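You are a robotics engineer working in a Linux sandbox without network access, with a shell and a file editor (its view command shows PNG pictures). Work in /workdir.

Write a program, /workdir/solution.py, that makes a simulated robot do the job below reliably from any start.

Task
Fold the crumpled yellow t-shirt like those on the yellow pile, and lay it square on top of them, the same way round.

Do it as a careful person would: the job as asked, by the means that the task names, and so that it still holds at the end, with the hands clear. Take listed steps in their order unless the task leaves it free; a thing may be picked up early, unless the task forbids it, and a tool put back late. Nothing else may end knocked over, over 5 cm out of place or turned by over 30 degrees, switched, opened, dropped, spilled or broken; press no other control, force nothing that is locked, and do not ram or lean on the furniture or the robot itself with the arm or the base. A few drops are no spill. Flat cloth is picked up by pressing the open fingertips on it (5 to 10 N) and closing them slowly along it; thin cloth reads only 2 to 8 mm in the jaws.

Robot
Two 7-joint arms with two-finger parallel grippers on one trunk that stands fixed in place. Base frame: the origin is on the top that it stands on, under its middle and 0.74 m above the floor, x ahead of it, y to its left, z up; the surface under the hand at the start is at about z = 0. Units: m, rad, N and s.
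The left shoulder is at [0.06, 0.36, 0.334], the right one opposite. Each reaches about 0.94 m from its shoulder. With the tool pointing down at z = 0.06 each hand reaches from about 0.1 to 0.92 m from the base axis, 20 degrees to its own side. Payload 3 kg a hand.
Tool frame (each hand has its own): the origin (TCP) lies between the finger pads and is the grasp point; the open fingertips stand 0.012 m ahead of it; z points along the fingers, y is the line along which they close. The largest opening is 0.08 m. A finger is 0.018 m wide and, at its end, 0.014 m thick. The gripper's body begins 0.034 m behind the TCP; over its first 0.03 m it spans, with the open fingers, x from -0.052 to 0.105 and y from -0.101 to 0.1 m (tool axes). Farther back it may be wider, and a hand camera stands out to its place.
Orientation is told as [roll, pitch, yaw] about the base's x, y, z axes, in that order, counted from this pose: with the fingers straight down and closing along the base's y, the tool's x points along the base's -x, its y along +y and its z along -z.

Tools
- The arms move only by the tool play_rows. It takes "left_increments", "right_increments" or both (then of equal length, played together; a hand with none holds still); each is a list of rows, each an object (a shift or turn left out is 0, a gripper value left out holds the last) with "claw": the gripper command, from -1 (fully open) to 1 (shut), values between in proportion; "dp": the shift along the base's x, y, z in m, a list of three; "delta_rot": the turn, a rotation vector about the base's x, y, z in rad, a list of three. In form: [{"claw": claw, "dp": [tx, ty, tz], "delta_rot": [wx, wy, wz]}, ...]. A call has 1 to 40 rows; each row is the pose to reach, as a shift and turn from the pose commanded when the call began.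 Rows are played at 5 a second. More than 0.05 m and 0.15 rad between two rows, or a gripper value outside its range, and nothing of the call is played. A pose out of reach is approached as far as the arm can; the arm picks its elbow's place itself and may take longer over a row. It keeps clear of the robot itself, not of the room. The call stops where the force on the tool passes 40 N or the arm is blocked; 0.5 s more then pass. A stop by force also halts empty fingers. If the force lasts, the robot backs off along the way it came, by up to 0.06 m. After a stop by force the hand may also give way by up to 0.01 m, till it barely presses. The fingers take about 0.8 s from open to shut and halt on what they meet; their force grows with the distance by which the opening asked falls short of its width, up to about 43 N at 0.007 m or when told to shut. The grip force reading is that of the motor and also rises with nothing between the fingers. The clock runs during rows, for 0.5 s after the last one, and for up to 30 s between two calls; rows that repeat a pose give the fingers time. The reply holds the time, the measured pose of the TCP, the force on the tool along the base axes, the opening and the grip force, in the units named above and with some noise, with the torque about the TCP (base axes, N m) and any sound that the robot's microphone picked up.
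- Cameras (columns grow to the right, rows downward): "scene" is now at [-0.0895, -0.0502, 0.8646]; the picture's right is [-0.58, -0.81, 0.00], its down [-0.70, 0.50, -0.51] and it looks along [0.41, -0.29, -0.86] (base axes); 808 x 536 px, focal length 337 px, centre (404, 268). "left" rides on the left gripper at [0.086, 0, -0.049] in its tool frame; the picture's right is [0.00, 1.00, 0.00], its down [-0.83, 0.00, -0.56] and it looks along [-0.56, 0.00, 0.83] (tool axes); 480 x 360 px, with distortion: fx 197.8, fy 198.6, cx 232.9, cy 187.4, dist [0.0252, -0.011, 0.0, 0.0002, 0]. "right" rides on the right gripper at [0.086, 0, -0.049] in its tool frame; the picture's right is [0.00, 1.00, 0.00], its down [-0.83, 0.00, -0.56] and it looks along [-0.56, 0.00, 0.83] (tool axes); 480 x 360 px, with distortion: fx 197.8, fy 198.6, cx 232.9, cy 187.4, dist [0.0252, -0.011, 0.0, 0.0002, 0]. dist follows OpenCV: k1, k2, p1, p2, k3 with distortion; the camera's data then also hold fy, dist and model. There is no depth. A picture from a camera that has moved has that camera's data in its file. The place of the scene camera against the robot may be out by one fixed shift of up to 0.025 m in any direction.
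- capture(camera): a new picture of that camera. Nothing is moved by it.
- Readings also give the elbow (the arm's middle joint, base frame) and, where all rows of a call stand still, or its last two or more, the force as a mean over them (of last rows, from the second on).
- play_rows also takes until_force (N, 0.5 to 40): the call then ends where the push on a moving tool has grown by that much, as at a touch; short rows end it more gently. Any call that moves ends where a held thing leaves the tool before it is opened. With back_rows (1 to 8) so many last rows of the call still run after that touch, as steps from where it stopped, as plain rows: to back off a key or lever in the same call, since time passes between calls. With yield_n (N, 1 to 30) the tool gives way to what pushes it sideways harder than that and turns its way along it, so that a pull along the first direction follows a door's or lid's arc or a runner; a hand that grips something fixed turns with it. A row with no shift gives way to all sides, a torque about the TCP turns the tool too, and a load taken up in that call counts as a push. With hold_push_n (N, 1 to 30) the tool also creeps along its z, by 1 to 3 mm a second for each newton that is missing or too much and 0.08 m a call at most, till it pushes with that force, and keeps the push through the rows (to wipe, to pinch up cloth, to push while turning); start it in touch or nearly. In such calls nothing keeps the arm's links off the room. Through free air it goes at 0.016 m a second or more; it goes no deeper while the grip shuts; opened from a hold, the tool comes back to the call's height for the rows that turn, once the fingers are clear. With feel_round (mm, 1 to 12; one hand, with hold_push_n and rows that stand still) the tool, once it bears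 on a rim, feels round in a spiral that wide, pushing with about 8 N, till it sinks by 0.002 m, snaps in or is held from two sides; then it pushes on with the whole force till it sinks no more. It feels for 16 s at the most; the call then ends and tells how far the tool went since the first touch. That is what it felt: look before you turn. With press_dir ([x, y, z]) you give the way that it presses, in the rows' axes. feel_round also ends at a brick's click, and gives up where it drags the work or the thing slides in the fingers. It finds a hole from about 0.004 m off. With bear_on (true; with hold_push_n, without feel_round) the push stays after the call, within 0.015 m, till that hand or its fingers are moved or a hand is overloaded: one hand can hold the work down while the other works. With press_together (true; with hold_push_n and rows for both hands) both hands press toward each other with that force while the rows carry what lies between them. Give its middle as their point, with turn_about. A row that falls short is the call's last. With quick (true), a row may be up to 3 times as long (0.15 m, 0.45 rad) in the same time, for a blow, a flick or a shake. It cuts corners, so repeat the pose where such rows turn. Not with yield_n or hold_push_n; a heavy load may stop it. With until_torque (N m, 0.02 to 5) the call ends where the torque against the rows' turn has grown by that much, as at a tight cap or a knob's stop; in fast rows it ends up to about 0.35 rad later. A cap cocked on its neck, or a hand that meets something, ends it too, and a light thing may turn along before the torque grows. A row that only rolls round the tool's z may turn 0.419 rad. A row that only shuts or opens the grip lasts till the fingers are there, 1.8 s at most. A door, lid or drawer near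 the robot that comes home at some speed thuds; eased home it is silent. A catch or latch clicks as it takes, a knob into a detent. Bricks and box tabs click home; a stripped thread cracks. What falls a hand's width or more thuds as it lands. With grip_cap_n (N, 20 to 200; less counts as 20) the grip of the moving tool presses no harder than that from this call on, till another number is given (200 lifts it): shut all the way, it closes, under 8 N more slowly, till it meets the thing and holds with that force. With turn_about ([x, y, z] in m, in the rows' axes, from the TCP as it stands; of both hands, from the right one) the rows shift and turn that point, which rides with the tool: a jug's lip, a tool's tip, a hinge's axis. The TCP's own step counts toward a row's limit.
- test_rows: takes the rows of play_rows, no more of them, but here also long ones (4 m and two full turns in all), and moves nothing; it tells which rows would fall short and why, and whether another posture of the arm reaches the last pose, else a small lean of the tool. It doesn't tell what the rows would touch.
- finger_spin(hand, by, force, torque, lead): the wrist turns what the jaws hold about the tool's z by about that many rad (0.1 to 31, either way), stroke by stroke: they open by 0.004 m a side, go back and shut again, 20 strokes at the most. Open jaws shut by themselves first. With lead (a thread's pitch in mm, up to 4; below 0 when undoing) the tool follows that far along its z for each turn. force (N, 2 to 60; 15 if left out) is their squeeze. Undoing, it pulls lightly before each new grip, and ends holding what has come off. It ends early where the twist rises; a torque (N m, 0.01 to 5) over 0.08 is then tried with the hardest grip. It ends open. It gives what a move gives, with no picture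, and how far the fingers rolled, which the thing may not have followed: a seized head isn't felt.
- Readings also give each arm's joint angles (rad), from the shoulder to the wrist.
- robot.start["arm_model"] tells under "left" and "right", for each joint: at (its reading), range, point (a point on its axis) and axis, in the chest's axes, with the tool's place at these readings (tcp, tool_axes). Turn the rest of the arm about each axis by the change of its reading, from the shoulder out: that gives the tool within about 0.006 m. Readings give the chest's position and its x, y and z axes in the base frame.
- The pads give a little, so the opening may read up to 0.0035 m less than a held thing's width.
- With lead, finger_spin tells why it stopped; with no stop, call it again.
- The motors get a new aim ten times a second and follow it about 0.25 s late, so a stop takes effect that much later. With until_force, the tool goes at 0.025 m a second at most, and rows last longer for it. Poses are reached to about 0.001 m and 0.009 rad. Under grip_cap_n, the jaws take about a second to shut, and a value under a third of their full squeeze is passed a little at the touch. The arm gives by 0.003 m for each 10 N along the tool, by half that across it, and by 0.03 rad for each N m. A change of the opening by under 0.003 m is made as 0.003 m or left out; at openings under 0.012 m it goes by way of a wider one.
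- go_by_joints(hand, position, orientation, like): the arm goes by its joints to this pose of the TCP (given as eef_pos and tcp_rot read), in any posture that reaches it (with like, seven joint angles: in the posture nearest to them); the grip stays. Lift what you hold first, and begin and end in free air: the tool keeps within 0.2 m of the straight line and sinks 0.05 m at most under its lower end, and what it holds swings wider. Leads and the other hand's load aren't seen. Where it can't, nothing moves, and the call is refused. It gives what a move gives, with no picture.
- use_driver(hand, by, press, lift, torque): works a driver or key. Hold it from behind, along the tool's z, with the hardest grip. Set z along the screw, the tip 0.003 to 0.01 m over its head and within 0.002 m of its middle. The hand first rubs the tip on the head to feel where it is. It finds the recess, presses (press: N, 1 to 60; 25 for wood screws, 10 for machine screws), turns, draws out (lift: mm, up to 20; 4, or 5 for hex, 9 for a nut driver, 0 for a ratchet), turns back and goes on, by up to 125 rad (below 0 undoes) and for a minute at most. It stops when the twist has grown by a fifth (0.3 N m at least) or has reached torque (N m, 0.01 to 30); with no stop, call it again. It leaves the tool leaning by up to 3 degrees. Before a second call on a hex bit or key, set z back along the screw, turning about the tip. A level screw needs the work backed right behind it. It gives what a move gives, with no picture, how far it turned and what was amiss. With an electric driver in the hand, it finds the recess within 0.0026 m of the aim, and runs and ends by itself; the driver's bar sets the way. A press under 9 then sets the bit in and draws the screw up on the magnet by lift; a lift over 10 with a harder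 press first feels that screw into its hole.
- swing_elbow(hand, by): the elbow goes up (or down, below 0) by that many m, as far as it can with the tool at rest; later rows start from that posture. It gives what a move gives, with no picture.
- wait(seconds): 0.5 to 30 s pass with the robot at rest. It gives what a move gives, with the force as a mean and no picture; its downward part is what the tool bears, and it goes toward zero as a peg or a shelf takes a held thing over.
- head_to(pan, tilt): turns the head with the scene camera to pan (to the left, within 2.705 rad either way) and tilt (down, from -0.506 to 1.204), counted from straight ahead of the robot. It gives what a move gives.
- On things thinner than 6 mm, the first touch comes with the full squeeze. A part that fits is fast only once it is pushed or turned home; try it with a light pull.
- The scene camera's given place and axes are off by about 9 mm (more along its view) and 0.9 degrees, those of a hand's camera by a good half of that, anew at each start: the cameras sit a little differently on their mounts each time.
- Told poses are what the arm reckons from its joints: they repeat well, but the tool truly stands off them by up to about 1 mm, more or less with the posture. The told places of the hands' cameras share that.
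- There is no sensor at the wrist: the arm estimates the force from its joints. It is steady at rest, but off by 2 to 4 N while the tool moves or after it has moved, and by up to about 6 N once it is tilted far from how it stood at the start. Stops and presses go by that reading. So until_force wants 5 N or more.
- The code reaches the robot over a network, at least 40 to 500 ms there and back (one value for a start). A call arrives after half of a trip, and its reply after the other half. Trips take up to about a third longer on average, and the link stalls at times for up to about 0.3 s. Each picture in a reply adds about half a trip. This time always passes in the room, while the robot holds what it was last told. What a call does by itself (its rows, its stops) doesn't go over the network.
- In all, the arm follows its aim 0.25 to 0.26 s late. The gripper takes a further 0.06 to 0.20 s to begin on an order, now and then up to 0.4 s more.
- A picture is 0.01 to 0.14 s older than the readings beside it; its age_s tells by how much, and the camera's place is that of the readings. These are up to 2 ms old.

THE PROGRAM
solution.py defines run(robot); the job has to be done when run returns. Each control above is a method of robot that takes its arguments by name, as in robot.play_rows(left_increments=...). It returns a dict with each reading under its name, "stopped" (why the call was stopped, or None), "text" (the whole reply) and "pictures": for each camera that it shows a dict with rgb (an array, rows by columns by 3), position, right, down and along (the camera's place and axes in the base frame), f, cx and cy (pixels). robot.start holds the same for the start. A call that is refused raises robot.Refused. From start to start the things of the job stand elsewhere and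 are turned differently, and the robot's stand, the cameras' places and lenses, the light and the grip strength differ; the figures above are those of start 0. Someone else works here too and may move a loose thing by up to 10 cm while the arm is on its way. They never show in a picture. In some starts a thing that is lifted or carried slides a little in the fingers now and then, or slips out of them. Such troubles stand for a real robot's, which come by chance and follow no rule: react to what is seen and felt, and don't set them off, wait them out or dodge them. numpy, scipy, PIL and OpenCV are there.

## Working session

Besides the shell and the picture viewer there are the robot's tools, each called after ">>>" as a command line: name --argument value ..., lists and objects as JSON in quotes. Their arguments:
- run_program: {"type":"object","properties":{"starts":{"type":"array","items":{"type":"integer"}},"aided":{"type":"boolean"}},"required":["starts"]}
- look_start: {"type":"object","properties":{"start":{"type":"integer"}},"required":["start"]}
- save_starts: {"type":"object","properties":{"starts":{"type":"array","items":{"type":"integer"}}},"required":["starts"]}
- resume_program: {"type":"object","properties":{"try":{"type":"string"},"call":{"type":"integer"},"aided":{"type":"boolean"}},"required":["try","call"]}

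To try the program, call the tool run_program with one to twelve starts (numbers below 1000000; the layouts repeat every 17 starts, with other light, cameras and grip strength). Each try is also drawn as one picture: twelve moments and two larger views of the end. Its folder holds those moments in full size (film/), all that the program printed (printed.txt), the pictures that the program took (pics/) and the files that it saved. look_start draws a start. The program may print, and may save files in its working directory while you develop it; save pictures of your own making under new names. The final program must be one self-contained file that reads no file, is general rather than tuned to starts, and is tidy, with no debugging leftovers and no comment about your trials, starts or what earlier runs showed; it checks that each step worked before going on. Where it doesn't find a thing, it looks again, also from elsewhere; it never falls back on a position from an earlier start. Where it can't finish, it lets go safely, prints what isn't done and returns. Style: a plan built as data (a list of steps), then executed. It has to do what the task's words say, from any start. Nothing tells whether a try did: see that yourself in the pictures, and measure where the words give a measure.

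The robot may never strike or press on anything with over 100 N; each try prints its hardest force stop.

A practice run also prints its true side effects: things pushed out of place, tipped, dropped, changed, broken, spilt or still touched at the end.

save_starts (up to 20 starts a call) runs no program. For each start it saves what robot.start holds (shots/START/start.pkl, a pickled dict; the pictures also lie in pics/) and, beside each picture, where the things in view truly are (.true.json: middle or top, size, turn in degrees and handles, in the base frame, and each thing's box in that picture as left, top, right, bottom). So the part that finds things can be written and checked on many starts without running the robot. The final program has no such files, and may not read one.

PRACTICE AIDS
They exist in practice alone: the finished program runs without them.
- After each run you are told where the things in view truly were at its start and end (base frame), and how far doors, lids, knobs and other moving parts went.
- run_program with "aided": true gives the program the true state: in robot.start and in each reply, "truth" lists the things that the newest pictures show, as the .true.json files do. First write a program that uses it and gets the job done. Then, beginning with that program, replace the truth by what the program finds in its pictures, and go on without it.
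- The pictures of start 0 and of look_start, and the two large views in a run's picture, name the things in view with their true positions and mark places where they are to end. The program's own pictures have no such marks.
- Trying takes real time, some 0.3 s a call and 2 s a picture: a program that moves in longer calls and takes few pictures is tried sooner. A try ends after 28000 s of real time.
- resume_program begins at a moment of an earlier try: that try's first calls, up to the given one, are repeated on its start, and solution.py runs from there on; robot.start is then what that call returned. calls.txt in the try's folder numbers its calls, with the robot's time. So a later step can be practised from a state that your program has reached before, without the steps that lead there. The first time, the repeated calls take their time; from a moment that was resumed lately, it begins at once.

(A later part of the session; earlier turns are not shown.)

```bash
cd /workdir && sed -n 1,380p src/job.py
```

```text
# ---------------------------------------------------------------- what the robot sees and knows

FOLDED_LENGTH, FOLDED_WIDTH, FOLDED_HEIGHT = 0.229, 0.189, 0.021
SUN_OFFSET = 0.026              # of the printed sun from a folded shirt's middle, away from the collar
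SUN_DIP = 0.008                 # of the sun below the shirt's highest part
ALL_CAMERAS = ("scene",) + HANDS

Sight = namedtuple("Sight", "cloth bare printed")


class Job:
    """What the robot has found out so far, and its ways of looking."""

    def __init__(self, robot):
        self.robot, self.arms = robot, Arms(robot)
        self.mounts = None
        self.pile = self.pile_home = self.pile_top = self.pile_print = None
        self.sight = self.last_glance = self.drape = self.drape_error = self.frame = None
        self.on_pile = False
        self.openings = 0

    @property
    def edge(self):
        return self.arms.table_edge

    @property
    def near(self):
        """The hand on the pile's side."""
        return hand_at(self.pile.centre[1])

    def picture(self, camera):
        return self.robot.capture(camera=camera)["pictures"][camera]

    def view(self, camera):
        return View(camera, self.picture(camera), self.mounts[camera])

    def view_from_above(self, xy):
        hand = hand_at(xy[1])
        self.arms.to({hand: above(xy)}, speed=0.5).rest(0.4).go()
        return self.view(hand)

    def glance(self, camera, z):
        """The cloth, the bare ground and the print that a camera shows beside the pile."""
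        view = self.view(camera)
        colours, corners = view.map(z), self.pile.corners(0.016)
        hidden = np.vstack([corners, view.ground(view.pixels(corners, self.pile_top), z)])
        beside = ~paint(cv2.convexHull(hidden.astype(np.float32))[:, 0])
        return beside & np.array([colours.cloth & grow(colours.yellow, 0.03),
                                  colours.table | colours.floor & (MAP_XY[..., 0] > self.edge - 0.01), colours.sun | colours.sea])

    def look(self, cameras=("scene",), z=0.004):
        """Finds the loose shirt, taking its outline to lie at height z."""
        glances = [self.glance(camera, z) for camera in cameras]
        cloth, bare, printed = np.any(glances, axis=0)
        filled = ndimage.binary_fill_holes(shrink(grow(cloth & ~bare, 0.004), 0.004))
        found = blobs(grow(shrink(filled, CELL), CELL), 0.004)
        require(found, "the shirt isn't in view")
        self.sight = Sight(found[0], bare & ~found[0], printed & shrink(found[0], 0.006))
        self.last_glance = cameras[0], z, glances[0]
        return self.sight

    def confirm_unmoved(self):
        camera, z, (was_cloth, was_bare, _) = self.last_glance
        cloth, bare, _ = self.glance(camera, z)
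        changed = (cloth & was_bare | bare & was_cloth) & grow(self.sight.cloth, 0.1)
        require(area_of(shrink(changed, 0.008)) < 0.0003, "the shirt has been moved")

    def measure(self, toward, z):
        """Finds the rectangle of the partly folded shirt, and how far its outline strays out of it and into it."""
        cloth = self.look(z=z).cloth
        lying = cloth & (MAP_XY[..., 0] < self.edge)
        frame = fit_frame(lying, toward)
        strays = frame.outside(outline_of(lying))
        if area_of(cloth & ~lying) > 0.001 and self.frame.length:
            frame = frame._replace(centre=frame.point((self.frame.length - frame.length) / 2), length=self.frame.length)
        self.frame = frame
        return frame, strays.max(), -strays.min()

    def measure_drape(self, guesses, flat=False):
        cloth, bare, _ = self.look()
        on_table = MAP_XY[..., 0] < self.edge - 0.006
        drape, self.drape_error = fit_drape(cloth & (on_table | grow(cloth & on_table, 0.02)), bare & on_table, guesses, flat)
        self.drape = drape if self.drape_error < 0.016 else None


def above(xy):
    """The pose from which a hand's camera looks straight down on a place."""
    return Pose(xy + 0.10 * OUTWARD, 0.30, 0.0, -0.55 * OUTWARD)


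def survey(job):
    arms = job.arms
    job.robot.head_to(pan=0.0, tilt=1.1)
    arms.to({"left": above(np.array([0.34, 0.42])), "right": above(np.array([0.34, -0.22]))}, speed=0.5,
            opening=dict.fromkeys(HANDS, 0.08)).rest(0.4).go()
    shots = [(hand, job.picture(hand)) for hand in HANDS]
    arms.to({hand: resting(hand) for hand in HANDS}, speed=0.5).rest(0.4).go()
    shots += [(camera, job.picture(camera)) for camera in ALL_CAMERAS]
    job.mounts, agreeing = calibrate(shots)
    require(agreeing >= 10, "the cameras don't agree on the table")
    tables = blobs(shrink(View(*shots[2], job.mounts["scene"]).map(0.0).table, 0.004), 0.05)
    require(tables, "the table isn't in view")
    ahead = np.abs(MAP_XY[0, :, 1]) < 0.15
    arms.table_edge = float(np.median(np.where(tables[0], MAP_XY[..., 0], 0.0).max(0)[ahead])) + 0.004


# ---------------------------------------------------------------- the pile

WORK_ROOM = 0.34                # the folding needs the pile's middle at least this far aside
TWO_HAND_REACH = 0.53           # both hands reach over a pile whose middle is up to this far aside
GOOD_PILE_X = 0.305             # nearer to the robot, the hands are cramped over the pile


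def folded_shirt(view, top):
    """The frame of a flat, folded shirt with its print up, and the print's own direction."""
    colours = view.map(top - SUN_DIP)
    for sun, to_sea in colours.prints():
        frame = Frame(sun - SUN_OFFSET * to_sea, to_sea, FOLDED_LENGTH, FOLDED_WIDTH)
        around = paint(frame.corners(0.05)) & ~paint(frame.corners(0.03))
        if colours.cloth[paint(frame.corners(-0.025))].mean() > 0.93 and colours.cloth[around].mean() < 0.3:
            cloth = blobs(ndimage.binary_fill_holes(colours.cloth & paint(frame.corners(0.04))), 0.0)[0]
            axis = fit_frame(cloth, to_sea).axis
            return frame._replace(centre=sun - SUN_OFFSET * axis, axis=axis), to_sea
    return None, None


def search_folded_shirt(job, top, places):
    for place in places:
        view = job.view_from_above(place)
        frame, to_sea = folded_shirt(view, top)
        if frame:
            return view, frame, to_sea
        job.arms.retire(HANDS)
    raise Setback("no folded shirt is in view")


def round_pile(job):
    return [job.pile.centre + shift for shift in ((0.0, 0.0), (0.03, 0.1), (0.03, -0.1))]


def find_pile(job):
    """Finds the pile, and its height from where two views show its print."""
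    places = [np.array([0.32, y]) for y in (0.45, 0.2, 0.7, -0.45, -0.2, -0.7)]
    first, rough, _ = search_folded_shirt(job, 2 * FOLDED_HEIGHT, places)
    aside = math.copysign(0.1, first.place[1] - rough.centre[1]) if abs(first.place[1] - rough.centre[1]) < 0.12 else 0.0
    second = job.view_from_above(rough.centre - [0.0, aside])
    frames = {count * FOLDED_HEIGHT: [folded_shirt(view, count * FOLDED_HEIGHT)[0] for view in (first, second)]
              for count in range(1, 5)}
    apart = {top: np.linalg.norm(pair[0].centre - pair[1].centre) for top, pair in frames.items() if all(pair)}
    require(apart and min(apart.values()) < 0.008, "the pile's height can't be told")
    job.pile_top = min(apart, key=apart.get)
    job.pile = frames[job.pile_top][1]


def locate_pile(job):
    top = job.pile_top + (LAID_HEIGHT if job.on_pile else 0.0)
    _, frame, to_sea = search_folded_shirt(job, top, round_pile(job))
    job.pile = frame
    if not job.on_pile:
        job.pile_print = to_sea


def push_pile(job, goal):
    """Slides the pile along the table with a fingertip on its lowest shirt, looking at it again after each push."""
    arms, hand = job.arms, job.near
    for _ in range(4):
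        shift = goal - job.pile.centre
        if abs(shift[1]) < 0.022:
            return
        job.pile_home = job.pile.centre if job.pile_home is None else job.pile_home
        way = np.array([0.0, np.sign(shift[1])])
        shift[0] = np.clip(shift[0], -0.5 * abs(shift[1]), 0.5 * abs(shift[1]))
        touch = job.pile.centre - shift / abs(shift[1]) * FOLDED_WIDTH / 2 - 0.01 * way
        start = Pose(touch, 0.0175, -way[1] * math.pi / 2, 0.6 * way)
        arms.to({hand: start.shifted(-0.045 * way, 0.14)}, speed=0.5, opening={hand: 0.0})
        arms.to({hand: start.shifted(-0.04 * way)}, speed=0.15).to({hand: start.shifted(-0.016 * way)}, speed=0.06).go()
        for _ in range(4):
            if not arms.to({hand: start.shifted(shift)}, speed=0.025, least_reach=0.225).play():
                break
        job.pile = job.pile._replace(centre=job.pile.centre + arms.goal[hand].xy - touch)
        arms.by([hand], -0.03 * way, 0.01, speed=0.15).by([hand], z=0.13, opening={hand: 0.08})
        locate_pile(job)
    raise Setback("the pile doesn't go where it is pushed")


def make_room(job):
    if job.openings:
        locate_pile(job)
    x, y = job.pile.centre
    if abs(y) < WORK_ROOM:
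        push_pile(job, np.array([max(x, GOOD_PILE_X), math.copysign(WORK_ROOM + 0.03, y)]))
    job.arms.retire(HANDS)


def fetch_pile(job):
    locate_pile(job)
    x, y = job.pile.centre
    if abs(y) > TWO_HAND_REACH:
        push_pile(job, np.array([max(x, GOOD_PILE_X), math.copysign(TWO_HAND_REACH - 0.03, y)]))
    job.arms.retire(HANDS)


def return_pile(job):
    if job.pile_home is not None:
        locate_pile(job)
        x, y = job.pile_home
        push_pile(job, np.array([np.clip(job.pile.centre[0], x - 0.02, x + 0.02), y]))


# ---------------------------------------------------------------- opening the shirt out

SHOULDERS = np.array([[0.052, 0.135], [0.052, -0.135]])
CUFF_FROM_ARMPIT = 0.11
BASE_CLEARANCE = 0.21           # a hand gets no nearer to the foot of an arm
DRAPE_DEPTH = 0.30              # with its crease this far inside the table's edge, a draped shirt's shoulders lie on the table


def pinch_pose(hand, xy, closing, near_yaw):
    """A pose over a point, with both fingertips equally high and closing along a direction."""
    aside = across(closing) * np.sign(across(closing) @ (SHOULDER[hand][:2] - xy))
    leans = np.outer(np.arange(0.0, 0.66, 0.01), aside)
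    return Pose(xy, 0.10, wrap(heading(closing) - math.pi / 2, near_yaw, math.pi), leans[easiest(hand, np.append(xy, 0.02), leans)])


def pinch(job, poses, gap=0.04, tips_z=0.0005, confirm=True):
    """Presses the open fingertips on the cloth under these poses and shuts them along it."""
    arms = job.arms
    arms.to(poses, speed=0.6, opening=dict.fromkeys(poses, gap))
    if confirm:
        arms.go()
        job.confirm_unmoved()
    low = {hand: with_tips_at(hand, pose, tips_z, gap) for hand, pose in poses.items()}
    arms.to({hand: pose.shifted((0.0, 0.0), 0.025) for hand, pose in low.items()}).rest(0.2)
    arms.to(low, speed=0.045).rest(0.2).play()
    require(arms.shut(list(poses), gap), "the fingers missed the cloth")


def pinch_tip(job, hand, tip, inset, **how):
    axis = tip_axis(job.sight.cloth, tip)
    pinch(job, {hand: pinch_pose(hand, tip - inset * axis, axis, 0.7 * INWARD_YAW[hand])}, **how)


def free_tips(job):
    """The shirt's outline and its bluntness where a hand can get at it."""
    outline, blunt = tips_of(job.sight.cloth & (MAP_XY[..., 0] < job.edge - 0.015))
    from_arms = np.min([np.linalg.norm(outline - SHOULDER[hand][:2], axis=1) for hand in HANDS], axis=0)
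    free = (outline[:, 0] > 0.13) & (from_arms > BASE_CLEARANCE) & (job.pile.outside(outline) > 0.04)
    require(free.any(), "no corner of the shirt is within reach")
    return outline[free], blunt[free]


def take_off_pile(job):
    """Lifts a shirt that lies badly off the pile and puts it down in front of the robot."""
    if not job.on_pile:
        return
    arms, hand = job.arms, job.near
    arms.retire(HANDS)
    over = pinch_pose(hand, job.pile.point(0.03), job.pile.axis, INWARD_YAW[hand]).at(job.pile_top + 0.1)
    arms.to({hand: over}, speed=0.5, opening={hand: 0.05}).to({hand: over.at(job.pile_top + 0.045)}, speed=0.2).rest(0.4).go()
    arms.to({hand: over.at(job.pile_top + 0.012)}, speed=0.05).play(until_force=7)
    require(arms.shut([hand], 0.05), "the fingers missed the cloth")
    job.on_pile = False
    put_down(job)


def find_shirt(job):
    """Looks for the loose shirt, moving the hands aside if they may hide it."""
    for aside in (0.15, 0.3):
        try:
            return job.look(("scene",) if job.drape else ALL_CAMERAS, 0.01)
        except Setback:
            job.drape = None
            job.arms.to({hand: resting(hand).shifted((0.05, aside * SIDE[hand])) for hand in HANDS}, speed=0.5).go()
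    return job.look(ALL_CAMERAS, 0.01)


def corner_to_draw(job):
    """A cuff, known by the armpit's notch beside it; else a sharp tip, on another side each time."""
    outline, blunt = free_tips(job)
    if job.openings and blunt.max() > 0.66:
        off_cuff = np.abs(np.linalg.norm(outline - outline[blunt.argmax()], axis=1) - CUFF_FROM_ARMPIT)
        best = (blunt + 3 * off_cuff).argmin()
        if blunt[best] < 0.39:
            return outline[best], 0.01
    bearings = np.arctan2(*(outline - outline.mean(0)).T)
    return outline[(blunt - 0.03 * min(job.openings, 3) * np.cos(2.4 * job.openings + bearings)).argmin()], 0.005


def draw_out(job):
    """Draws the shirt out by a corner, takes the corner farthest from it too, and drapes the shirt between them."""
    arms, near, far = job.arms, job.near, OTHER[job.near]
    tip, inset = corner_to_draw(job)
    job.openings += 1
    job.drape = job.frame = None
    arms.to({near: resting(near).shifted((0.02, 0.15 * SIDE[near]))}, speed=0.6)
    pinch_tip(job, far, tip, inset, gap=0.05, tips_z=0.002)
    y, yaw = 0.155 * SIDE[near], INWARD_YAW[far]
    arms.to({far: arms.goal[far].at(0.15)}, speed=0.5).to({far: Pose((0.33, y), 0.56, yaw)}, speed=0.5).rest(0.4)
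    arms.to({far: Pose((0.33, y), 0.47, yaw)}, speed=0.3)
    arms.to({far: Pose((job.edge - 0.125, y - 0.52 * SIDE[near]), 0.07, yaw), near: resting(near)}, speed=0.35).go([far])
    arms.retire([near])
    job.look(("scene", near))
    outline, blunt = free_tips(job)
    tip = outline[(np.linalg.norm(outline - arms.aim[far].xy, axis=1) - 0.15 * blunt).argmax()]
    pinch_tip(job, near, tip, 0.004, confirm=False)
    spread(job, np.linalg.norm(arms.aim[near].position - arms.aim[far].position), job.edge - DRAPE_DEPTH)


def open_out(job):
    """Drapes the shirt till both its shoulders lie free, as they do when it has hung by a cuff and a corner of the hem."""
    find_shirt(job)
    for _ in range(3):
        draw_out(job)
        if job.drape_error < 0.009 and free_points(job, SHOULDERS) is not None:
            return
    raise Setback("the shoulders don't come free")


def spread(job, span, crease_x):
    """Hangs the shirt between the hands and draws it in over the table's edge, so that it lies doubled and flat."""
    arms, edge = job.arms, job.edge

    def apart(x, z, lean=0.0):
        return {hand: Pose((x, SIDE[hand] * span / 2), z, INWARD_YAW[hand], (0.0, SIDE[hand] * lean)) for hand in HANDS}

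    arms.to({hand: arms.goal[hand].at(0.10) for hand in HANDS}, speed=0.4).to(apart(edge - 0.08, 0.38), speed=0.4).rest(0.6).go(HANDS)
    arms.to(apart(edge + 0.08, 0.33), speed=0.3).to(apart(edge + 0.08, 0.05), speed=0.3).rest(0.4)
    arms.to(apart(edge - 0.13, 0.035), speed=0.15).to(apart(crease_x, 0.025, 0.3), speed=0.12).rest(0.2).go(HANDS)
    ends = [arms.aim[hand].xy for hand in HANDS]
    arms.rest(0.2, dict.fromkeys(HANDS, 0.04)).to({hand: arms.goal[hand].at(0.10) for hand in HANDS})
    job.arms.retire(HANDS)
    job.measure_drape(drapes_between(ends, ends[0] + OUTWARD))


def pinch_pair(job, xy):
    """Pinches two points, one with each hand, with the jaws closing across the line between them."""
    xy = xy[np.argsort(-xy[:, 1])]
    along = unit(xy[0] - xy[1])
    pinch(job, {hand: pinch_pose(hand, point, across(along), INWARD_YAW[hand] + heading(along) - math.pi / 2)
                for hand, point in zip(HANDS, xy)})


def free_points(job, points):
    """Where points of the cut lie, if they are on the table with no other part of the shirt on or under them; else None."""
    drape = job.drape
    if not drape:
        return None
    from_crease, xy = drape.in_crease(points)[:, 1], drape.on_table(points)
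    half = np.sign(from_crease[0])
    if (half * from_crease).min() < 0.04 or outside_cut(drape.in_cut(xy, -half)).min() < 0.012 or xy[:, 0].max() > job.edge - 0.015:
        return None
    return xy


def lay_flat(job):
    """Hangs the shirt by its shoulders and lays it down along the table."""
    arms, side = job.arms, SIDE[job.near]
    xy = free_points(job, SHOULDERS)
    require(xy is not None, "the shoulders don't lie free")
    pinch_pair(job, xy)
    half, x = np.linalg.norm(xy[0] - xy[1]) / 2 + 0.003, max(0.325, job.edge - 0.165)
    leans = {job.near: np.array([-0.5, -0.3 * side]), OTHER[job.near]: np.array([0.0, 0.15 * side])}

    def turned(share, x, y, z):
        turn = -1.5 * side * share
        return {hand: Pose((x, y * side) + SIDE[hand] * half * direction(math.pi / 2 + turn), z, INWARD_YAW[hand] + turn,
                           share * leans[hand]) for hand in HANDS}

    job.drape = None
    arms.by(HANDS, z=0.08, speed=0.4).to(turned(0.5, 0.42, 0.0, 0.44), speed=0.4).rest(0.4).go(HANDS)
    arms.to(turned(0.75, 0.39, 0.09, 0.44), speed=0.3).to(turned(1.0, x + 0.01, 0.18, 0.42), speed=0.3).rest(0.6)
    arms.to(turned(1.0, x, -0.15, 0.09)).to(turned(1.0, x, -0.22, 0.024), speed=0.12).rest(0.2).go(HANDS)
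    held = np.array([arms.aim[hand].xy for hand in HANDS])
    arms.rest(0.2, dict.fromkeys(HANDS, 0.04)).by(HANDS, z=0.10).to(turned(0.5, 0.40, -0.1, 0.22), speed=0.5)
    job.arms.retire(HANDS)
    job.measure_drape([drape_with(SHOULDERS, held[::way]) for way in (1, -1)], flat=True)
```

```bash
cd /workdir && sed -n 380,710p src/job.py
```

```text
def put_down(job):
    """Lets go, first bringing cloth that is held off the table back over it."""
    arms = job.arms
    arms.forget()
    holding = [hand for hand in HANDS if arms.holds(hand)]
    if any(arms.goal[hand].z > 0.035 or arms.goal[hand].xy[0] > job.edge for hand in holding):
        middle = np.mean([arms.goal[hand].xy for hand in holding], axis=0)
        sides = {hand: SIDE[hand] * max(0.1, np.linalg.norm(arms.goal[hand].xy - middle)) for hand in holding}
        idle = {hand: resting(hand).shifted((0.0, 0.25 * SIDE[hand])) for hand in HANDS if hand not in holding}
        arms.by(HANDS, z=0.05, speed=0.15).to(idle, speed=0.5).play()
        arms.to({hand: arms.goal[hand].at(0.42) for hand in holding}).play()
        for inside, z in ((0.1, 0.42), (0.12, 0.25), (0.24, 0.05)):
            arms.to({hand: Pose((job.edge - inside, y), z, INWARD_YAW[hand]) for hand, y in sides.items()}).rest(0.2).play()
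        job.drape = job.frame = None
    arms.rest(0.4, dict.fromkeys(HANDS, 0.05)).play()
    arms.to({hand: pose.at(max(pose.z, 0.16)) for hand, pose in arms.goal.items()}).play()
    job.arms.retire(HANDS)


# ---------------------------------------------------------------- folding

FOLD_LINE = 0.094               # of each side fold from the shirt's middle
CREASE_DEPTH = 0.295            # with the first fold this far inside the table's edge, the other sleeve juts over it
HEM_GRIP, SHOULDER_GRIP = 0.417, 0.038
HALF_WIDTH = 0.158              # of the flat shirt's body
LAID_HEIGHT = 0.014
OVERHANG = 0.045


def fold_line_grips(job):
    """The ends of a side fold's line, at the hem and at the shoulder, and whether it is the outer one."""
    require(job.drape, "the shirt doesn't lie flat")
    lines = [np.array([[HEM_GRIP, side * FOLD_LINE], [SHOULDER_GRIP, side * (FOLD_LINE + 0.008)]]) for side in (1, -1)]
    outer, inner = (free_points(job, line) for line in sorted(lines, key=lambda line: -job.drape.on_table(line)[:, 0].sum()))
    xy = inner if outer is None else outer
    require(xy is not None, "the shirt doesn't lie open at a fold line")
    down = unit(xy[0] - xy[1])
    xy[0] = edge_near(job.sight.cloth, xy[0], down) - 0.013 * down
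    return xy, outer is not None


def first_fold(job):
    """How far the crease is off the fold line, from the hem to the neck, and how much it bows."""
    drape, cloth = job.drape, job.sight.cloth
    out, side = drape.table_axes[1], -np.sign(drape.values[4])
    seam = [edge_near(cloth, drape.on_table(np.array([down, side * HALF_WIDTH])), out) for down in (0.40, 0.31, 0.22)]
    crease = [edge_near(cloth, xy - (HALF_WIDTH + FOLD_LINE) * out, -out) for xy in seam]
    offsets = np.append((np.array(seam) - crease) @ out - HALF_WIDTH, abs(drape.in_crease([SHOULDER_GRIP, 0.0])[1]))
    ends = drape.on_table(np.array([[HEM_GRIP, -side * FOLD_LINE], [SHOULDER_GRIP, -side * FOLD_LINE]]))
    return offsets - FOLD_LINE, np.ptp([edge_near(cloth, xy, -out) @ out for xy in np.linspace(*ends, 9)[1:-1]])


def first_fold_is_good(job):
    if job.drape_error > 0.005 or area_of(job.sight.printed) > 0.0003 or abs(job.drape.cut_axes[0, 0]) < 0.98:
        return False
    offsets, bow = first_fold(job)
    overhang = outline_of(job.sight.cloth)[:, 0].max() - job.edge
    return np.abs(offsets).max() < 0.0125 and np.ptp(offsets) < 0.016 and bow < 0.012 and overhang > 0.01


def fold_first_side(job):
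    """Drapes the shirt by the ends of a side fold's line, turning it over each time, till it lies true and face down.

    Only the outer line leaves the folded side on top."""
    for _ in range(5):
        xy, outer = fold_line_grips(job)
        pinch_pair(job, xy)
        spread(job, np.linalg.norm(xy[0] - xy[1]) + 0.014, max(job.edge - CREASE_DEPTH, 0.167))
        if outer and first_fold_is_good(job):
            return
    raise Setback("the first fold doesn't come out straight")


def fold_second_side(job):
    """Turns the far side over by its hem corner and its sleeve, which juts over the table's edge."""
    arms, cloth, drape = job.arms, job.sight.cloth, job.drape
    out, side = drape.table_axes[1], -np.sign(drape.values[4])
    corner, armpit = drape.on_table(np.array([[0.41, side * 0.136], [0.13, side * 0.136]]))
    to_hem = np.array([0.0, np.sign(corner[1] - armpit[1])])
    hem_hand = hand_at(to_hem[1])
    sleeve_hand = OTHER[hem_hand]
    hem = edge_near(cloth, edge_near(cloth, corner + 0.02 * to_hem, to_hem) + 0.02 * (out - to_hem), out)
    outline = outline_of(cloth)
    sleeve = np.array([outline[:, 0].max(), outline[outline[:, 0] > outline[:, 0].max() - 0.008, 1].mean()])
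    radii = {hand: (point - edge_near(cloth, np.array([drape.values[0], y]), -out)) @ out - FOLDED_WIDTH
             for hand, point, y in ((hem_hand, hem, hem[1]), (sleeve_hand, sleeve, armpit[1]))}
    clip = Pose((job.edge + 0.017, sleeve[1]), 0.007, INWARD_YAW[sleeve_hand], -1.0 * OUTWARD)
    arms.to({sleeve_hand: clip.shifted(0.033 * OUTWARD, 0.113)}, speed=0.5, opening={sleeve_hand: 0.05})
    arms.to({sleeve_hand: clip.shifted(0.028 * OUTWARD, 0.005)}).rest(0.2).to({sleeve_hand: clip}, speed=0.1).rest(0.2).go()
    require(arms.shut([sleeve_hand], 0.0), "the fingers missed the sleeve")
    pinch(job, {hem_hand: pinch_pose(hem_hand, hem - 0.006 * out, out, 0.7 * INWARD_YAW[hem_hand])})
    start = dict(arms.goal)
    for share in np.linspace(0.0, 1.0, 9)[1:]:
        poses = {}
        for hand, point, short in ((hem_hand, hem, 0.008), (sleeve_hand, sleeve, 0.02)):
            hinge = point - radii[hand] * out
            radius = (1 - share) * ((start[hand].xy - hinge) @ out) + share * (radii[hand] - short)
            z = (1 - share) * start[hand].z + share * 0.026 + 0.85 * radius * math.sin(math.pi * share)
            lean = max(0.0, 1 - 2 * share) * start[hand].lean + max(0.0, 2 * share - 1) * 0.3 * out
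            poses[hand] = Pose(hinge + radius * math.cos(math.pi * share) * out, z, start[hand].yaw, lean)
        arms.to(poses, speed=0.12)
    job.drape, job.frame = None, Frame(None, to_hem, None, None)
    arms.rest(0.2).go()
    arms.rest(0.2, dict.fromkeys(HANDS, 0.03))
    arms.to({hand: Pose(pose.xy - 0.02 * out, 0.10, pose.yaw) for hand, pose in arms.goal.items()}, speed=0.2)
    job.arms.retire(HANDS)


def check_folded(job, length, z):
    require(job.frame, "the shirt has come unfolded")
    frame, jutting, missing = job.measure(job.frame.axis, z)
    require(abs(frame.length - length) < 0.022 and abs(frame.width - FOLDED_WIDTH) < 0.018, "the folded shirt is the wrong size")
    require(jutting < 0.014 and missing < 0.035, "the folded shirt isn't square")


def check_strip(job):
    check_folded(job, 0.425, 0.007)


def check_bundle(job):
    check_folded(job, 0.215, 0.012)


def drag(job, moves):
    """Slides the folded shirt over the table under open fingertips; moves holds each hand's first and last pose."""
    arms = job.arms
    arms.to({hand: first.at(0.09) for hand, (first, _) in moves.items()}, speed=0.5, opening=dict.fromkeys(moves, 0.08))
    arms.to({hand: first.at(0.035) for hand, (first, _) in moves.items()}, speed=0.2).rest(0.4).go()
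    job.confirm_unmoved()
    for hand, (first, _) in moves.items():
        arms.to({hand: first.at(0.008)}, speed=0.05).play(until_force=5)
    turn = max(abs(last.yaw - first.yaw) for first, last in moves.values())
    arms.to({hand: last.at(arms.goal[hand].z) for hand, (_, last) in moves.items()}, speed=0.1, rows=math.ceil(turn / 0.09) + 1)
    arms.rest(0.2).to({hand: last.at(0.12) for hand, (_, last) in moves.items()}, speed=0.3)
    job.arms.retire(HANDS)


def shift_strip(job):
    """Slides the strip outward and straight where it lies too near the robot or too much askew for a hand to pass along it."""
    for _ in range(4):
        centre, turn = job.frame.centre, wrap(heading(job.frame.axis) - math.pi / 2, 0.0, math.pi)
        goal = np.maximum(centre, [0.29, -math.inf])
        if abs(turn) < 0.08 and goal[0] - centre[0] < 0.02:
            return
        drag(job, {hand: (Pose(centre + 0.125 * SIDE[hand] * across(direction(turn)), 0.0, turn),
                          Pose(goal + 0.125 * SIDE[hand] * across(OUTWARD), 0.0, 0.0)) for hand in HANDS})
        check_strip(job)
    raise Setback("the strip doesn't slide into place")


def end_of(job):
    """The middle of the folded shirt's forward end, and half its width there."""
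    frame, cloth, aside = job.frame, job.sight.cloth, across(job.frame.axis)
    sides = [edge_near(cloth, frame.point(frame.length / 2 - 0.03, way * 0.09), way * aside) for way in (1, -1)]
    middle, half = (sides[0] + sides[1]) / 2, (sides[0] - sides[1]) @ aside / 2
    corners = [edge_near(cloth, middle + way * (half - 0.02) * aside + 0.02 * frame.axis, frame.axis) for way in (1, -1)]
    return middle + frame.axis * np.min((corners - middle) @ frame.axis), half


def fold_hem(job):
    """Takes the strip by both corners of the hem and lays them on its shoulders."""
    arms, to_hem = job.arms, job.frame.axis
    hem, half = end_of(job)
    out = across(to_hem) * np.sign(across(to_hem)[0])
    outer = hand_at(to_hem[1])

    def in_line(middle, z, half, lean=0.0):
        return {outer: Pose(middle + half * out, z, heading(out), lean * to_hem - 0.6 * out),
                OTHER[outer]: Pose(middle - half * out, z, heading(out), lean * to_hem)}

    hem, over = hem - 0.009 * to_hem, in_line(hem - 0.009 * to_hem, 0.12, half - 0.016)
    arms.to({outer: over[outer].shifted(0.05 * out + 0.04 * to_hem, 0.02)}, speed=0.5)
    pinch(job, over, tips_z=0.002)
    half, height, top = half - 0.013, job.frame.length / 2 - 0.025, hem - 0.06 * to_hem
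    arms.to(in_line(hem + 0.03 * to_hem, 0.12, half), speed=0.15).to(in_line(hem + 0.045 * to_hem, height + 0.025, half), speed=0.15)
    arms.to(in_line(top, height, half), speed=0.15).rest(0.4).go(HANDS)
    cloth = job.look((outer,), 0.005).cloth
    shoulders = [edge_near(cloth, top - 0.21 * to_hem + way * 0.05 * out, -to_hem, 0.09) for way in (1, -1)]
    reach = (top - np.mean(shoulders, axis=0)) @ to_hem - 0.05
    for angle in np.linspace(0.0, math.pi / 2, 6)[1:]:
        arms.to(in_line(top - reach * math.sin(angle) * to_hem, 0.04 + (height - 0.04) * math.cos(angle), half,
                        0.45 * math.sin(angle)), speed=0.12)
    arms.rest(0.2).go()
    job.frame = Frame(None, -to_hem, None, None)
    arms.rest(0.4, dict.fromkeys(HANDS, 0.03)).by(HANDS, -0.035 * to_hem, 0.005, speed=0.1).by([outer], 0.04 * out, 0.075, speed=0.3)
    arms.to({outer: Pose((0.45, 0.12 * SIDE[outer]), 0.2, -0.5 * SIDE[outer])}, speed=0.4)
    arms.by([OTHER[outer]], 0.06 * out, 0.1, speed=0.3)
    job.arms.retire(HANDS)


# ---------------------------------------------------------------- laying it on the pile

def slide_to_edge(job):
    """Turns and slides the folded shirt till its open end juts straight over the table's edge."""
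    for _ in range(4):
        bundle = job.frame
        turn, goal = heading(bundle.axis), np.array([job.edge + OVERHANG - bundle.length / 2, 0.0])
        if abs(turn) < 0.05 and abs(goal[0] - bundle.centre[0]) < 0.008 and abs(bundle.centre[1]) < 0.03:
            return
        hand = "left" if turn < 0 else "right"
        job.frame = bundle._replace(axis=OUTWARD)
        drag(job, {hand: (Pose(bundle.centre, 0.0, turn), Pose(goal, 0.0, 0.0))})
        check_bundle(job)
    raise Setback("the folded shirt doesn't slide into place")


def abreast(middle, axis, z, half, pitch=0.0):
    """Both hands side by side and closing along axis, their wrists leaning apart as far as each arm needs."""
    poses = {}
    for hand in HANDS:
        position = np.append(middle + SIDE[hand] * half * across(axis), z)
        choices = [Pose.of(position, Rotation.from_rotvec([0.0, 0.0, heading(axis)])
                           * Rotation.from_euler("zxy", [INWARD_YAW[hand], -SIDE[hand] * splay, pitch]), INWARD_YAW[hand])
                   for splay in np.arange(0.3, 0.95, 0.02)]
        poses[hand] = choices[easiest(hand, position, np.array([pose.lean for pose in choices]))]
    return poses


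def lay_on_pile(job):
    """Takes the open end by both corners, hangs the fold on the pile's far edge and lays the rest down toward the robot."""
    arms, pile, top = job.arms, job.pile, job.pile_top
    check_bundle(job)
    bundle = job.frame
    end, half = bundle.point(bundle.length / 2), bundle.width / 2 - 0.018
    grip = end - bundle.axis * (end[0] - job.edge - 0.016 - half * abs(bundle.axis[1])) / bundle.axis[0]
    require(0.012 < (end - grip) @ bundle.axis < 0.045, "the folded shirt doesn't jut over the edge as it should")
    hang = (grip - bundle.point(-bundle.length / 2)) @ bundle.axis
    arms.to(abreast(grip + 0.02 * OUTWARD, bundle.axis, 0.14, half + 0.04, 1.0), speed=0.5, opening=dict.fromkeys(HANDS, 0.07))
    arms.to(abreast(grip + 0.045 * OUTWARD, bundle.axis, 0.025, half, 1.0)).rest(0.2)
    arms.to(abreast(grip, bundle.axis, 0.011, half, 1.0), speed=0.1).rest(0.2).go()
    require(arms.shut(HANDS, 0.07), "the fingers missed the folded shirt")
    half, height = half + 0.002, top + hang + 0.035
    start, finish = pile.point(FOLDED_LENGTH / 2 + 0.012), pile.point(-0.04)
    arms.to(abreast(grip - 0.02 * OUTWARD, bundle.axis, 0.08, half, 0.9), speed=0.15)
    arms.to(abreast(grip - 0.08 * OUTWARD, bundle.axis, height, half, 0.2), speed=0.15).rest(0.2)
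    arms.to(abreast(np.array([0.46, 0.4 * start[1]]), pile.axis, height, half), speed=0.2)
    arms.to(abreast(start + 0.005 * pile.axis, pile.axis, height, half), speed=0.2).rest(1.0).go(HANDS)
    for share in np.linspace(0.0, 1.0, 5):
        arms.to(abreast(start + share * (finish - start), pile.axis, top + (1 - share) * (hang + 0.008) + share * 0.06, half), speed=0.1)
    arms.rest(0.2).play()
    require(all(arms.holds(hand) and arms.goal[hand].z < top + 0.085 for hand in HANDS), "the shirt couldn't be laid down")
    job.on_pile, job.frame = True, None
    arms.rest(1.0, dict.fromkeys(HANDS, 0.07))
    arms.to({hand: pose.shifted((0.0, 0.05 * SIDE[hand]), 0.03) for hand, pose in arms.goal.items()}, speed=0.15).play()
    arms.by(HANDS, 0.05 * OUTWARD, 0.08, speed=0.3).to({OTHER[job.near]: resting(OTHER[job.near])}, speed=0.5).go()


def smooth_collar(job):
    """Strokes the collar end flat with the open fingertips."""
    arms, hand, pile = job.arms, job.near, job.pile
    for aside in (0.025, -0.025):
        stroke = Pose(pile.point(-0.015, aside), job.pile_top + 0.036, heading(pile.axis), -0.8 * pile.axis)
        arms.to({hand: stroke.shifted(0.015 * pile.axis, 0.045)}, speed=0.4, opening={hand: 0.08}).to({hand: stroke}, speed=0.15).go()
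        arms.by([hand], -0.1 * pile.axis, speed=0.08).play()
        arms.by([hand], z=0.045, speed=0.15)


def check_pile(job):
    pile = job.pile
    view, laid, to_sea = search_folded_shirt(job, job.pile_top + LAID_HEIGHT, round_pile(job))
    cloth = blobs(ndimage.binary_fill_holes(view.map(job.pile_top + 0.006).cloth & paint(pile.corners(0.1))), 0.0)[0]
    outline = outline_of(cloth)
    offset = np.abs([(laid.centre - pile.point(0.005)) @ way for way in (pile.axis, across(pile.axis))]).max()
    turn = abs(wrap(heading(to_sea) - heading(job.pile_print)))
    require(offset < 0.018 and turn < 0.14 and pile.outside(outline).max() < 0.02, "the shirt doesn't lie square on the pile")
    require(fit_frame(cloth, pile.axis).outside(outline).max() < 0.012, "a part of the shirt sticks out")


def clear_hands(job):
    job.arms.retire(HANDS)


# ---------------------------------------------------------------- the plan

# After a setback the plan goes on from one of the step's fallbacks, taking them in turn.
Step = namedtuple("Step", "name action fallbacks")

PLAN = [
    Step("survey the table", survey, [survey]),
    Step("find the pile", find_pile, [find_pile, survey]),
    Step("take a badly laid shirt off the pile", take_off_pile, [take_off_pile]),
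    Step("make room beside the pile", make_room, [make_room, open_out]),
    Step("open the shirt out", open_out, [open_out, make_room]),
    Step("lay it flat", lay_flat, [open_out]),
    Step("fold in the first side", fold_first_side, [open_out, make_room]),
    Step("fold in the second side", fold_second_side, [open_out]),
    Step("check the side folds", check_strip, [open_out]),
    Step("give the hands room along the strip", shift_strip, [check_strip, open_out]),
    Step("fold the hem up to the shoulders", fold_hem, [check_strip, open_out]),
    Step("check the folded shirt", check_bundle, [open_out]),
    Step("slide it to the table's edge", slide_to_edge, [check_bundle, open_out]),
    Step("bring the pile within reach of both hands", fetch_pile, [fetch_pile]),
    Step("lay the shirt on the pile", lay_on_pile, [check_bundle, take_off_pile]),
    Step("smooth the collar", smooth_collar, [smooth_collar, check_pile]),
    Step("check the pile", check_pile, [smooth_collar, take_off_pile]),
]
WIND_UP = [
    Step("put the pile back in its place", return_pile, [return_pile]),
    Step("clear the hands", clear_hands, [clear_hands]),
]


def execute(job, plan, patience):
    """Runs a plan, bearing with that many setbacks; returns the names of the steps that aren't done."""
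    actions, setbacks, index = [step.action for step in plan], Counter(), 0
    troubles = (Setback, job.robot.Refused)
    while index < len(plan):
        step = plan[index]
        try:
            step.action(job)
            index += 1
        except troubles as trouble:
            print("Couldn't %s: %s" % (step.name, trouble))
            try:
                put_down(job)
            except troubles as trouble:
                print("Couldn't clear the hands: %s" % trouble)
            if sum(setbacks.values()) >= patience:
                break
            index = actions.index(step.fallbacks[setbacks[step.name] % len(step.fallbacks)])
            setbacks[step.name] += 1
    return [step.name for step in plan[index:]]


def run(robot):
    job = Job(robot)
    undone = execute(job, PLAN, patience=14) + execute(job, WIND_UP, patience=3)
    print("Not done: " + "; ".join(undone) if undone else "The shirt lies folded on the pile.")
```

```bash
cd /workdir && cat src/vision.py src/shirt.py
```

```text
# ---------------------------------------------------------------- pictures and maps

CELL = 0.002
MAP_LOW = np.array([-0.02, -0.80])
MAP_SHAPE = (320, 900)
MAP_XY = MAP_LOW + CELL * np.stack(np.indices(MAP_SHAPE), axis=-1)


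def disc(radius):
    size = 2 * round(radius / CELL) + 1
    return cv2.getStructuringElement(cv2.MORPH_ELLIPSE, (size, size))


def grow(mask, radius):
    return cv2.dilate(mask.astype(np.uint8), disc(radius)) > 0


def shrink(mask, radius):
    return cv2.erode(mask.astype(np.uint8), disc(radius)) > 0


def blobs(mask, least_area):
    """The connected parts of a mask, largest first."""
    count, labels, stats, _ = cv2.connectedComponentsWithStats(mask.astype(np.uint8))
    order = sorted(range(1, count), key=lambda k: -stats[k, cv2.CC_STAT_AREA])
    return [labels == k for k in order if stats[k, cv2.CC_STAT_AREA] * CELL ** 2 >= least_area]


def area_of(mask):
    return float(mask.sum()) * CELL ** 2


def paint(polygon):
    mask = np.zeros(MAP_SHAPE, np.uint8)
    cells = (np.asarray(polygon) - MAP_LOW) / CELL
    cv2.fillPoly(mask, [np.round(8 * cells[:, ::-1]).astype(np.int32)], 1, shift=3)
    return mask > 0


def sample(field, points):
    cells = (np.asarray(points) - MAP_LOW) / CELL
    return ndimage.map_coordinates(field, np.moveaxis(cells, -1, 0), order=1, mode="nearest")


def outline_of(mask):
    contours, _ = cv2.findContours(mask.astype(np.uint8), cv2.RETR_EXTERNAL, cv2.CHAIN_APPROX_NONE)
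    return MAP_LOW + CELL * max(contours, key=len)[:, 0, ::-1]


def tips_of(mask):
    """The outline of a mask, and how blunt it is at each point: 0.25 at a square corner, 0.5 on a straight edge."""
    outline, kernel = outline_of(mask), disc(0.03).astype(np.float32)
    return outline, sample(cv2.filter2D(mask.astype(np.float32), -1, kernel / kernel.sum()), outline)


def tip_axis(mask, tip):
    xy = MAP_XY[mask]
    return unit(tip - xy[np.linalg.norm(xy - tip, axis=1) < 0.04].mean(0))


def edge_near(mask, point, out, reach=0.04):
    """Where a line through the point leaves the mask in the direction out."""
    steps = np.arange(-reach, reach, 0.0005)
    inside = sample(cv2.GaussianBlur(mask.astype(np.float32), (0, 0), 1.0), point + np.outer(steps, out)) > 0.5
    leaving = steps[:-1][inside[:-1] & ~inside[1:]]
    require(len(leaving), "an edge of the shirt isn't where it should be")
    return point + leaving[np.abs(leaving).argmin()] * out


class Frame(namedtuple("Frame", "centre axis length width")):
    """A level rectangle whose length lies along axis."""

    def point(self, along, aside=0.0):
        return self.centre + along * self.axis + aside * across(self.axis)

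    def corners(self, margin=0.0):
        return np.array([self.point(along * (self.length / 2 + margin), aside * (self.width / 2 + margin))
                         for along, aside in ((1, 1), (1, -1), (-1, -1), (-1, 1))])

    def outside(self, points):
        """How far points lie outside; below 0 inside."""
        local = (points - self.centre) @ np.column_stack([self.axis, across(self.axis)])
        return (np.abs(local) - [self.length / 2, self.width / 2]).max(-1)


def fit_frame(mask, toward):
    """The rectangle that most of a mask's outline follows, with its axis near a given direction."""
    outline = outline_of(mask)
    centre, _, degrees = cv2.minAreaRect(outline.astype(np.float32))
    angle = wrap(math.radians(degrees), heading(toward), math.pi / 2)
    sizes = [np.ptp(outline @ direction(angle + turn)) for turn in (0.0, math.pi / 2)]

    def frame_for(values):
        return Frame(values[:2], direction(values[2]), *values[3:])

    return frame_for(optimize.least_squares(lambda values: frame_for(values).outside(outline) + CELL / 2, [*centre, angle, *sizes],
                                            loss="soft_l1", f_scale=0.002, x_scale=[1, 1, 8, 1, 1]).x)


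class View:
    """One picture with its camera; mount is the camera's error (shift, turn) in its own axes."""

    def __init__(self, name, picture, mount=np.zeros(6)):
        self.name, self.picture = name, picture
        told = np.column_stack([picture["right"], picture["down"], picture["along"]])
        self.axes = told @ Rotation.from_rotvec(mount[3:]).as_matrix()
        self.place = np.asarray(picture["position"], float) + told @ mount[:3]
        self.focal = np.array([picture["f"], picture.get("fy", picture["f"])])
        self.centre = np.array([picture["cx"], picture["cy"]])
        self.radial = picture.get("dist", [0.0, 0.0])[:2]

    def swell(self, ray):
        square = np.minimum((ray ** 2).sum(-1, keepdims=True), 3.0)
        return 1.0 + self.radial[0] * square + self.radial[1] * square ** 2

    def pixels(self, xy, z):
        local = (xy - self.place[:2]) @ self.axes[:2] + (z - self.place[2]) * self.axes[2]
        ray = local[..., :2] / np.maximum(local[..., 2:], 1e-3)
        return self.centre + self.focal * ray * self.swell(ray)

    def ground(self, pixels, z):
        seen = ray = (pixels - self.centre) / self.focal
        for _ in range(3):
            ray = seen / self.swell(ray)
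        sight = ray @ self.axes[:, :2].T + self.axes[:, 2]
        return self.place[:2] + sight[..., :2] * (z - self.place[2]) / sight[..., 2:]

    def map(self, z):
        """The picture redrawn from above on a level plane."""
        return Colours(self.picture["rgb"], self.pixels(MAP_XY, z))


def chroma(rgb):
    log = np.log(rgb + 8.0)
    return log[..., 0] - log[..., 1], log[..., 2] - log[..., 1], log.mean(-1)


class Colours:
    """A picture sampled at a grid of pixels and sorted by colour, measured against the table's blue."""

    def __init__(self, rgb, pixels):
        rgb = cv2.GaussianBlur(rgb.astype(np.float32), (0, 0), 0.6)
        red, blue, _ = chroma(rgb[::3, ::3])
        bluish = (blue - red > 0.25) & (blue > 0.1)
        usable = bluish.sum() > 200
        table_red, table_blue = (np.median(red[bluish]), np.median(blue[bluish])) if usable else (-0.18, 0.25)
        pixels = pixels.astype(np.float32)
        self.seen = ((pixels > 1) & (pixels < np.array(rgb.shape[1::-1]) - 2)).all(-1)
        self.rgb = cv2.remap(rgb, pixels[..., 0], pixels[..., 1], cv2.INTER_LINEAR)
        red, blue, self.light = chroma(self.rgb)
        red, blue = red - table_red, blue - table_blue
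        off_grey = red + 0.7 * blue
        self.table = self.seen & (np.abs(off_grey) < 0.08) & (blue > -0.11)
        self.yellow = self.seen & (blue < -0.5) & ((red > 0.08) | (self.rgb[..., 0] > 245)) & (off_grey < -0.11)
        self.sun = self.seen & (red > 0.45) & (blue < -0.7) & (red + blue > -0.33)
        self.sea = self.seen & (off_grey < -0.11) & (red < 0.03) & (blue > -0.3)
        self.floor = self.seen & (off_grey > 0.12) & (blue > -0.58)
        self.cloth = self.seen & ((off_grey < -0.11) | (blue < -0.7) & (red > 0.3))

    def prints(self):
        """The middle of each whole sun that is printed on a shirt, with the direction from it to the sea below."""
        for sun in blobs(self.sun, 0.0008):
            middle = MAP_XY[sun].mean(0)
            for sea in blobs(self.sea & grow(sun, 0.09), 0.002)[:1]:
                yield middle, unit(MAP_XY[sea].mean(0) - middle)

    def grain(self):
        """The table's fine mottling, and where it is clearly visible."""
        weight = shrink(cv2.medianBlur(self.table.astype(np.uint8), 5), 0.008).astype(np.float32)

        def smooth(sigma):
            return cv2.GaussianBlur(self.light * weight, (0, 0), sigma) / (cv2.GaussianBlur(weight, (0, 0), sigma) + 1e-4)

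        return np.clip(smooth(1.2) - smooth(4.0), -0.012, 0.012) * weight, weight


def match_grain(first, second, reach):
    """Pairs of map points at which two maps show the same patch of table."""
    (grain_a, weight_a), (grain_b, weight_b) = first, second
    half, pairs = 22, []
    edge = half + reach
    grain_b = np.pad(grain_b, edge)
    cover = cv2.blur(weight_a * weight_b, (2 * half + 1, 2 * half + 1))
    for i in range(half, MAP_SHAPE[0] - half, half):
        for j in range(half, MAP_SHAPE[1] - half, half):
            if cover[i, j] < 0.7:
                continue
            score = cv2.matchTemplate(grain_b[i:i + 2 * edge + 1, j:j + 2 * edge + 1],
                                      grain_a[i - half:i + half + 1, j - half:j + half + 1], cv2.TM_CCOEFF_NORMED)
            r, c = np.unravel_index(score.argmax(), score.shape)
            if score[r, c] < 0.35 or not (0 < r < 2 * reach and 0 < c < 2 * reach):
                continue
            fine = [0.5 * (before - after) / (before - 2 * peak + after - 1e-9)
                    for before, peak, after in (score[r - 1:r + 2, c], score[r, c - 1:c + 2])]
            pairs.append([MAP_XY[i, j], MAP_XY[i, j] + CELL * (np.array([r, c]) + fine - reach)])
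    return np.array(pairs).reshape(-1, 2, 2)


def calibrate(shots):
    """Finds the mount errors under which all pictures show the table's grain at the same places."""
    names = ("scene",) + HANDS
    spread = np.array([[0.015] * 3 + [0.012] * 3] + [[0.004] * 3 + [0.007] * 3] * 2)
    mounts = np.zeros((3, 6))

    def views_for(values):
        return [View(name, picture, values[names.index(name)]) for name, picture in shots]

    def gaps(values, matches):
        views = views_for(values)
        return np.concatenate([views[a].ground(pixels_a, 0.0) - views[b].ground(pixels_b, 0.0)
                               for a, b, pixels_a, pixels_b in matches])

    def misfit(scaled, matches, slack):
        gap = gaps(scaled.reshape(3, 6) * spread, matches) / slack
        return np.concatenate([(gap / np.sqrt(1.0 + (gap ** 2).sum(1, keepdims=True) / 4.0)).ravel(), scaled])

    agreeing = 0
    for reach, slacks in ((30, (0.02, 0.008, 0.003)), (5, (0.0015,))):
        views = views_for(mounts)
        grains = [view.map(0.0).grain() for view in views]
        matches = []
        for b in range(len(views)):
            for a in range(b):
                if views[a].name != "scene" or views[b].name != "scene":
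                    pairs = match_grain(grains[a], grains[b], reach)
                    matches.append((a, b, views[a].pixels(pairs[:, 0], 0.0), views[b].pixels(pairs[:, 1], 0.0)))
        for slack in slacks:
            mounts = spread * optimize.least_squares(misfit, (mounts / spread).ravel(), args=(matches, slack),
                                                     max_nfev=15).x.reshape(3, 6)
        agreeing = int((np.linalg.norm(gaps(mounts, matches), axis=1) < 0.003).sum())
    return dict(zip(names, mounts)), agreeing


# ---------------------------------------------------------------- the shirt's cut

# Points of the flat shirt are (down from the neck line, across from the middle), in m.
HALF_CUT = [(0.014, 0.0), (0.0, 0.049), (0.046, 0.163), (0.099, 0.246), (0.189, 0.197), (0.178, 0.158), (0.430, 0.156)]
CUT = np.array(HALF_CUT + [(down, -side) for down, side in HALF_CUT[:0:-1]])
CUT_LOW, CUT_CELL = np.array([-0.2, -0.45]), 0.001


def cut_distances():
    inside = np.zeros((820, 900), np.uint8)
    cv2.fillPoly(inside, [np.round((CUT - CUT_LOW) / CUT_CELL)[:, ::-1].astype(np.int32)], 1)
    return CUT_CELL * (ndimage.distance_transform_edt(1 - inside) - ndimage.distance_transform_edt(inside))


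CUT_DISTANCE = cut_distances()


def outside_cut(points):
    """How far points of the shirt's plane lie outside its outline; below 0 inside."""
    cells = np.moveaxis((points - CUT_LOW) / CUT_CELL, -1, 0)
    return ndimage.map_coordinates(CUT_DISTANCE, cells, order=1, mode="nearest")


def along_outline(polygon, step):
    ends = np.roll(polygon, -1, axis=0)
    return np.vstack([np.linspace(a, b, max(1, round(np.linalg.norm(b - a) / step)), endpoint=False)
                      for a, b in zip(polygon, ends)])


class Drape:
    """The shirt lying doubled: its crease as (x, y, heading) on the table and as (down, across, heading) in the cut.

    On the table the cloth lies to the left of the crease."""

    def __init__(self, values):
        self.values = np.asarray(values, float)
        self.table_axes, self.cut_axes = (np.array([direction(angle), across(direction(angle))]) for angle in self.values[2::3])

    def in_crease(self, points):
        """Points of the cut as (along the crease, to its left)."""
        return (np.asarray(points) - self.values[3:5]) @ self.cut_axes.T

    def on_table(self, points):
        local = self.in_crease(points)
        return self.values[:2] + np.stack([local[..., 0], np.abs(local[..., 1])], -1) @ self.table_axes

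    def in_cut(self, xy, half):
        return self.values[3:5] + ((xy - self.values[:2]) @ self.table_axes.T * [1.0, half]) @ self.cut_axes

    def outside(self, xy):
        within = np.minimum(outside_cut(self.in_cut(xy, 1.0)), outside_cut(self.in_cut(xy, -1.0)))
        return np.maximum(within, (self.values[:2] - xy) @ self.table_axes[1])


def drapes_between(ends, toward):
    """The drapes that a shirt can have which was held by its outline at two points and lies toward a third."""
    middle, along, span = (ends[0] + ends[1]) / 2, unit(ends[0] - ends[1]), np.linalg.norm(ends[0] - ends[1])
    along = along * np.sign((toward - middle) @ across(along))
    edge = along_outline(CUT, 0.02)
    return [Drape([*middle, heading(along), *((a + b) / 2), heading(a - b) + turn])
            for a in edge[edge[:, 1] >= 0] for b in edge for turn in (0.0, math.pi)
            if -0.005 < np.linalg.norm(a - b) - span < 0.06]


def drape_with(points, xy):
    """The drape whose crease lies clear of the shirt, and which has two points of its cut near two of the table."""
    turn = heading(xy[0] - xy[1]) - heading(points[0] - points[1])
    return Drape([*(xy.mean(0) - 0.35 * direction(turn + math.pi / 2)), turn, *(points.mean(0) - [0.0, 0.35]), 0.0])


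def fit_drape(cloth, bare, guesses, flat=False):
    """The drape near one of the guesses that best explains cloth and bare table, and its mean error in m."""
    rim = MAP_XY[cloth & ~shrink(cloth, CELL) & grow(bare, 0.008)]
    known = ((cloth | bare) & grow(cloth, 0.12))[::4, ::4]
    xy, covered = MAP_XY[::4, ::4][known], cloth[::4, ::4][known]

    def changed(drape, by):
        return Drape(drape.values + [*(by[0] * drape.table_axes[1]), *by[1:], *np.zeros(5 - len(by))])

    def mismatch(drape):
        return np.count_nonzero((drape.outside(xy) < 0) != covered)

    def gaps(by, guess):
        drape = changed(guess, by)
        outside = drape.outside(xy)
        return np.concatenate([drape.outside(rim), np.where((outside < 0) != covered, outside, 0.0)])

    if not guesses or len(rim) < 50:
        return None, math.inf
    scales = np.array([0.01, 0.05, 0.01] + ([] if flat else [0.01, 0.05]))
    best, guess = min(((optimize.least_squares(gaps, 0.0 * scales, args=(guess,), loss="soft_l1", f_scale=0.004,
                                               x_scale=scales, max_nfev=25), guess)
                       for guess in sorted(guesses, key=mismatch)[:8]), key=lambda fit: fit[0].cost)
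    return changed(guess, best.x), float(np.abs(best.fun).sum() / len(rim))
```

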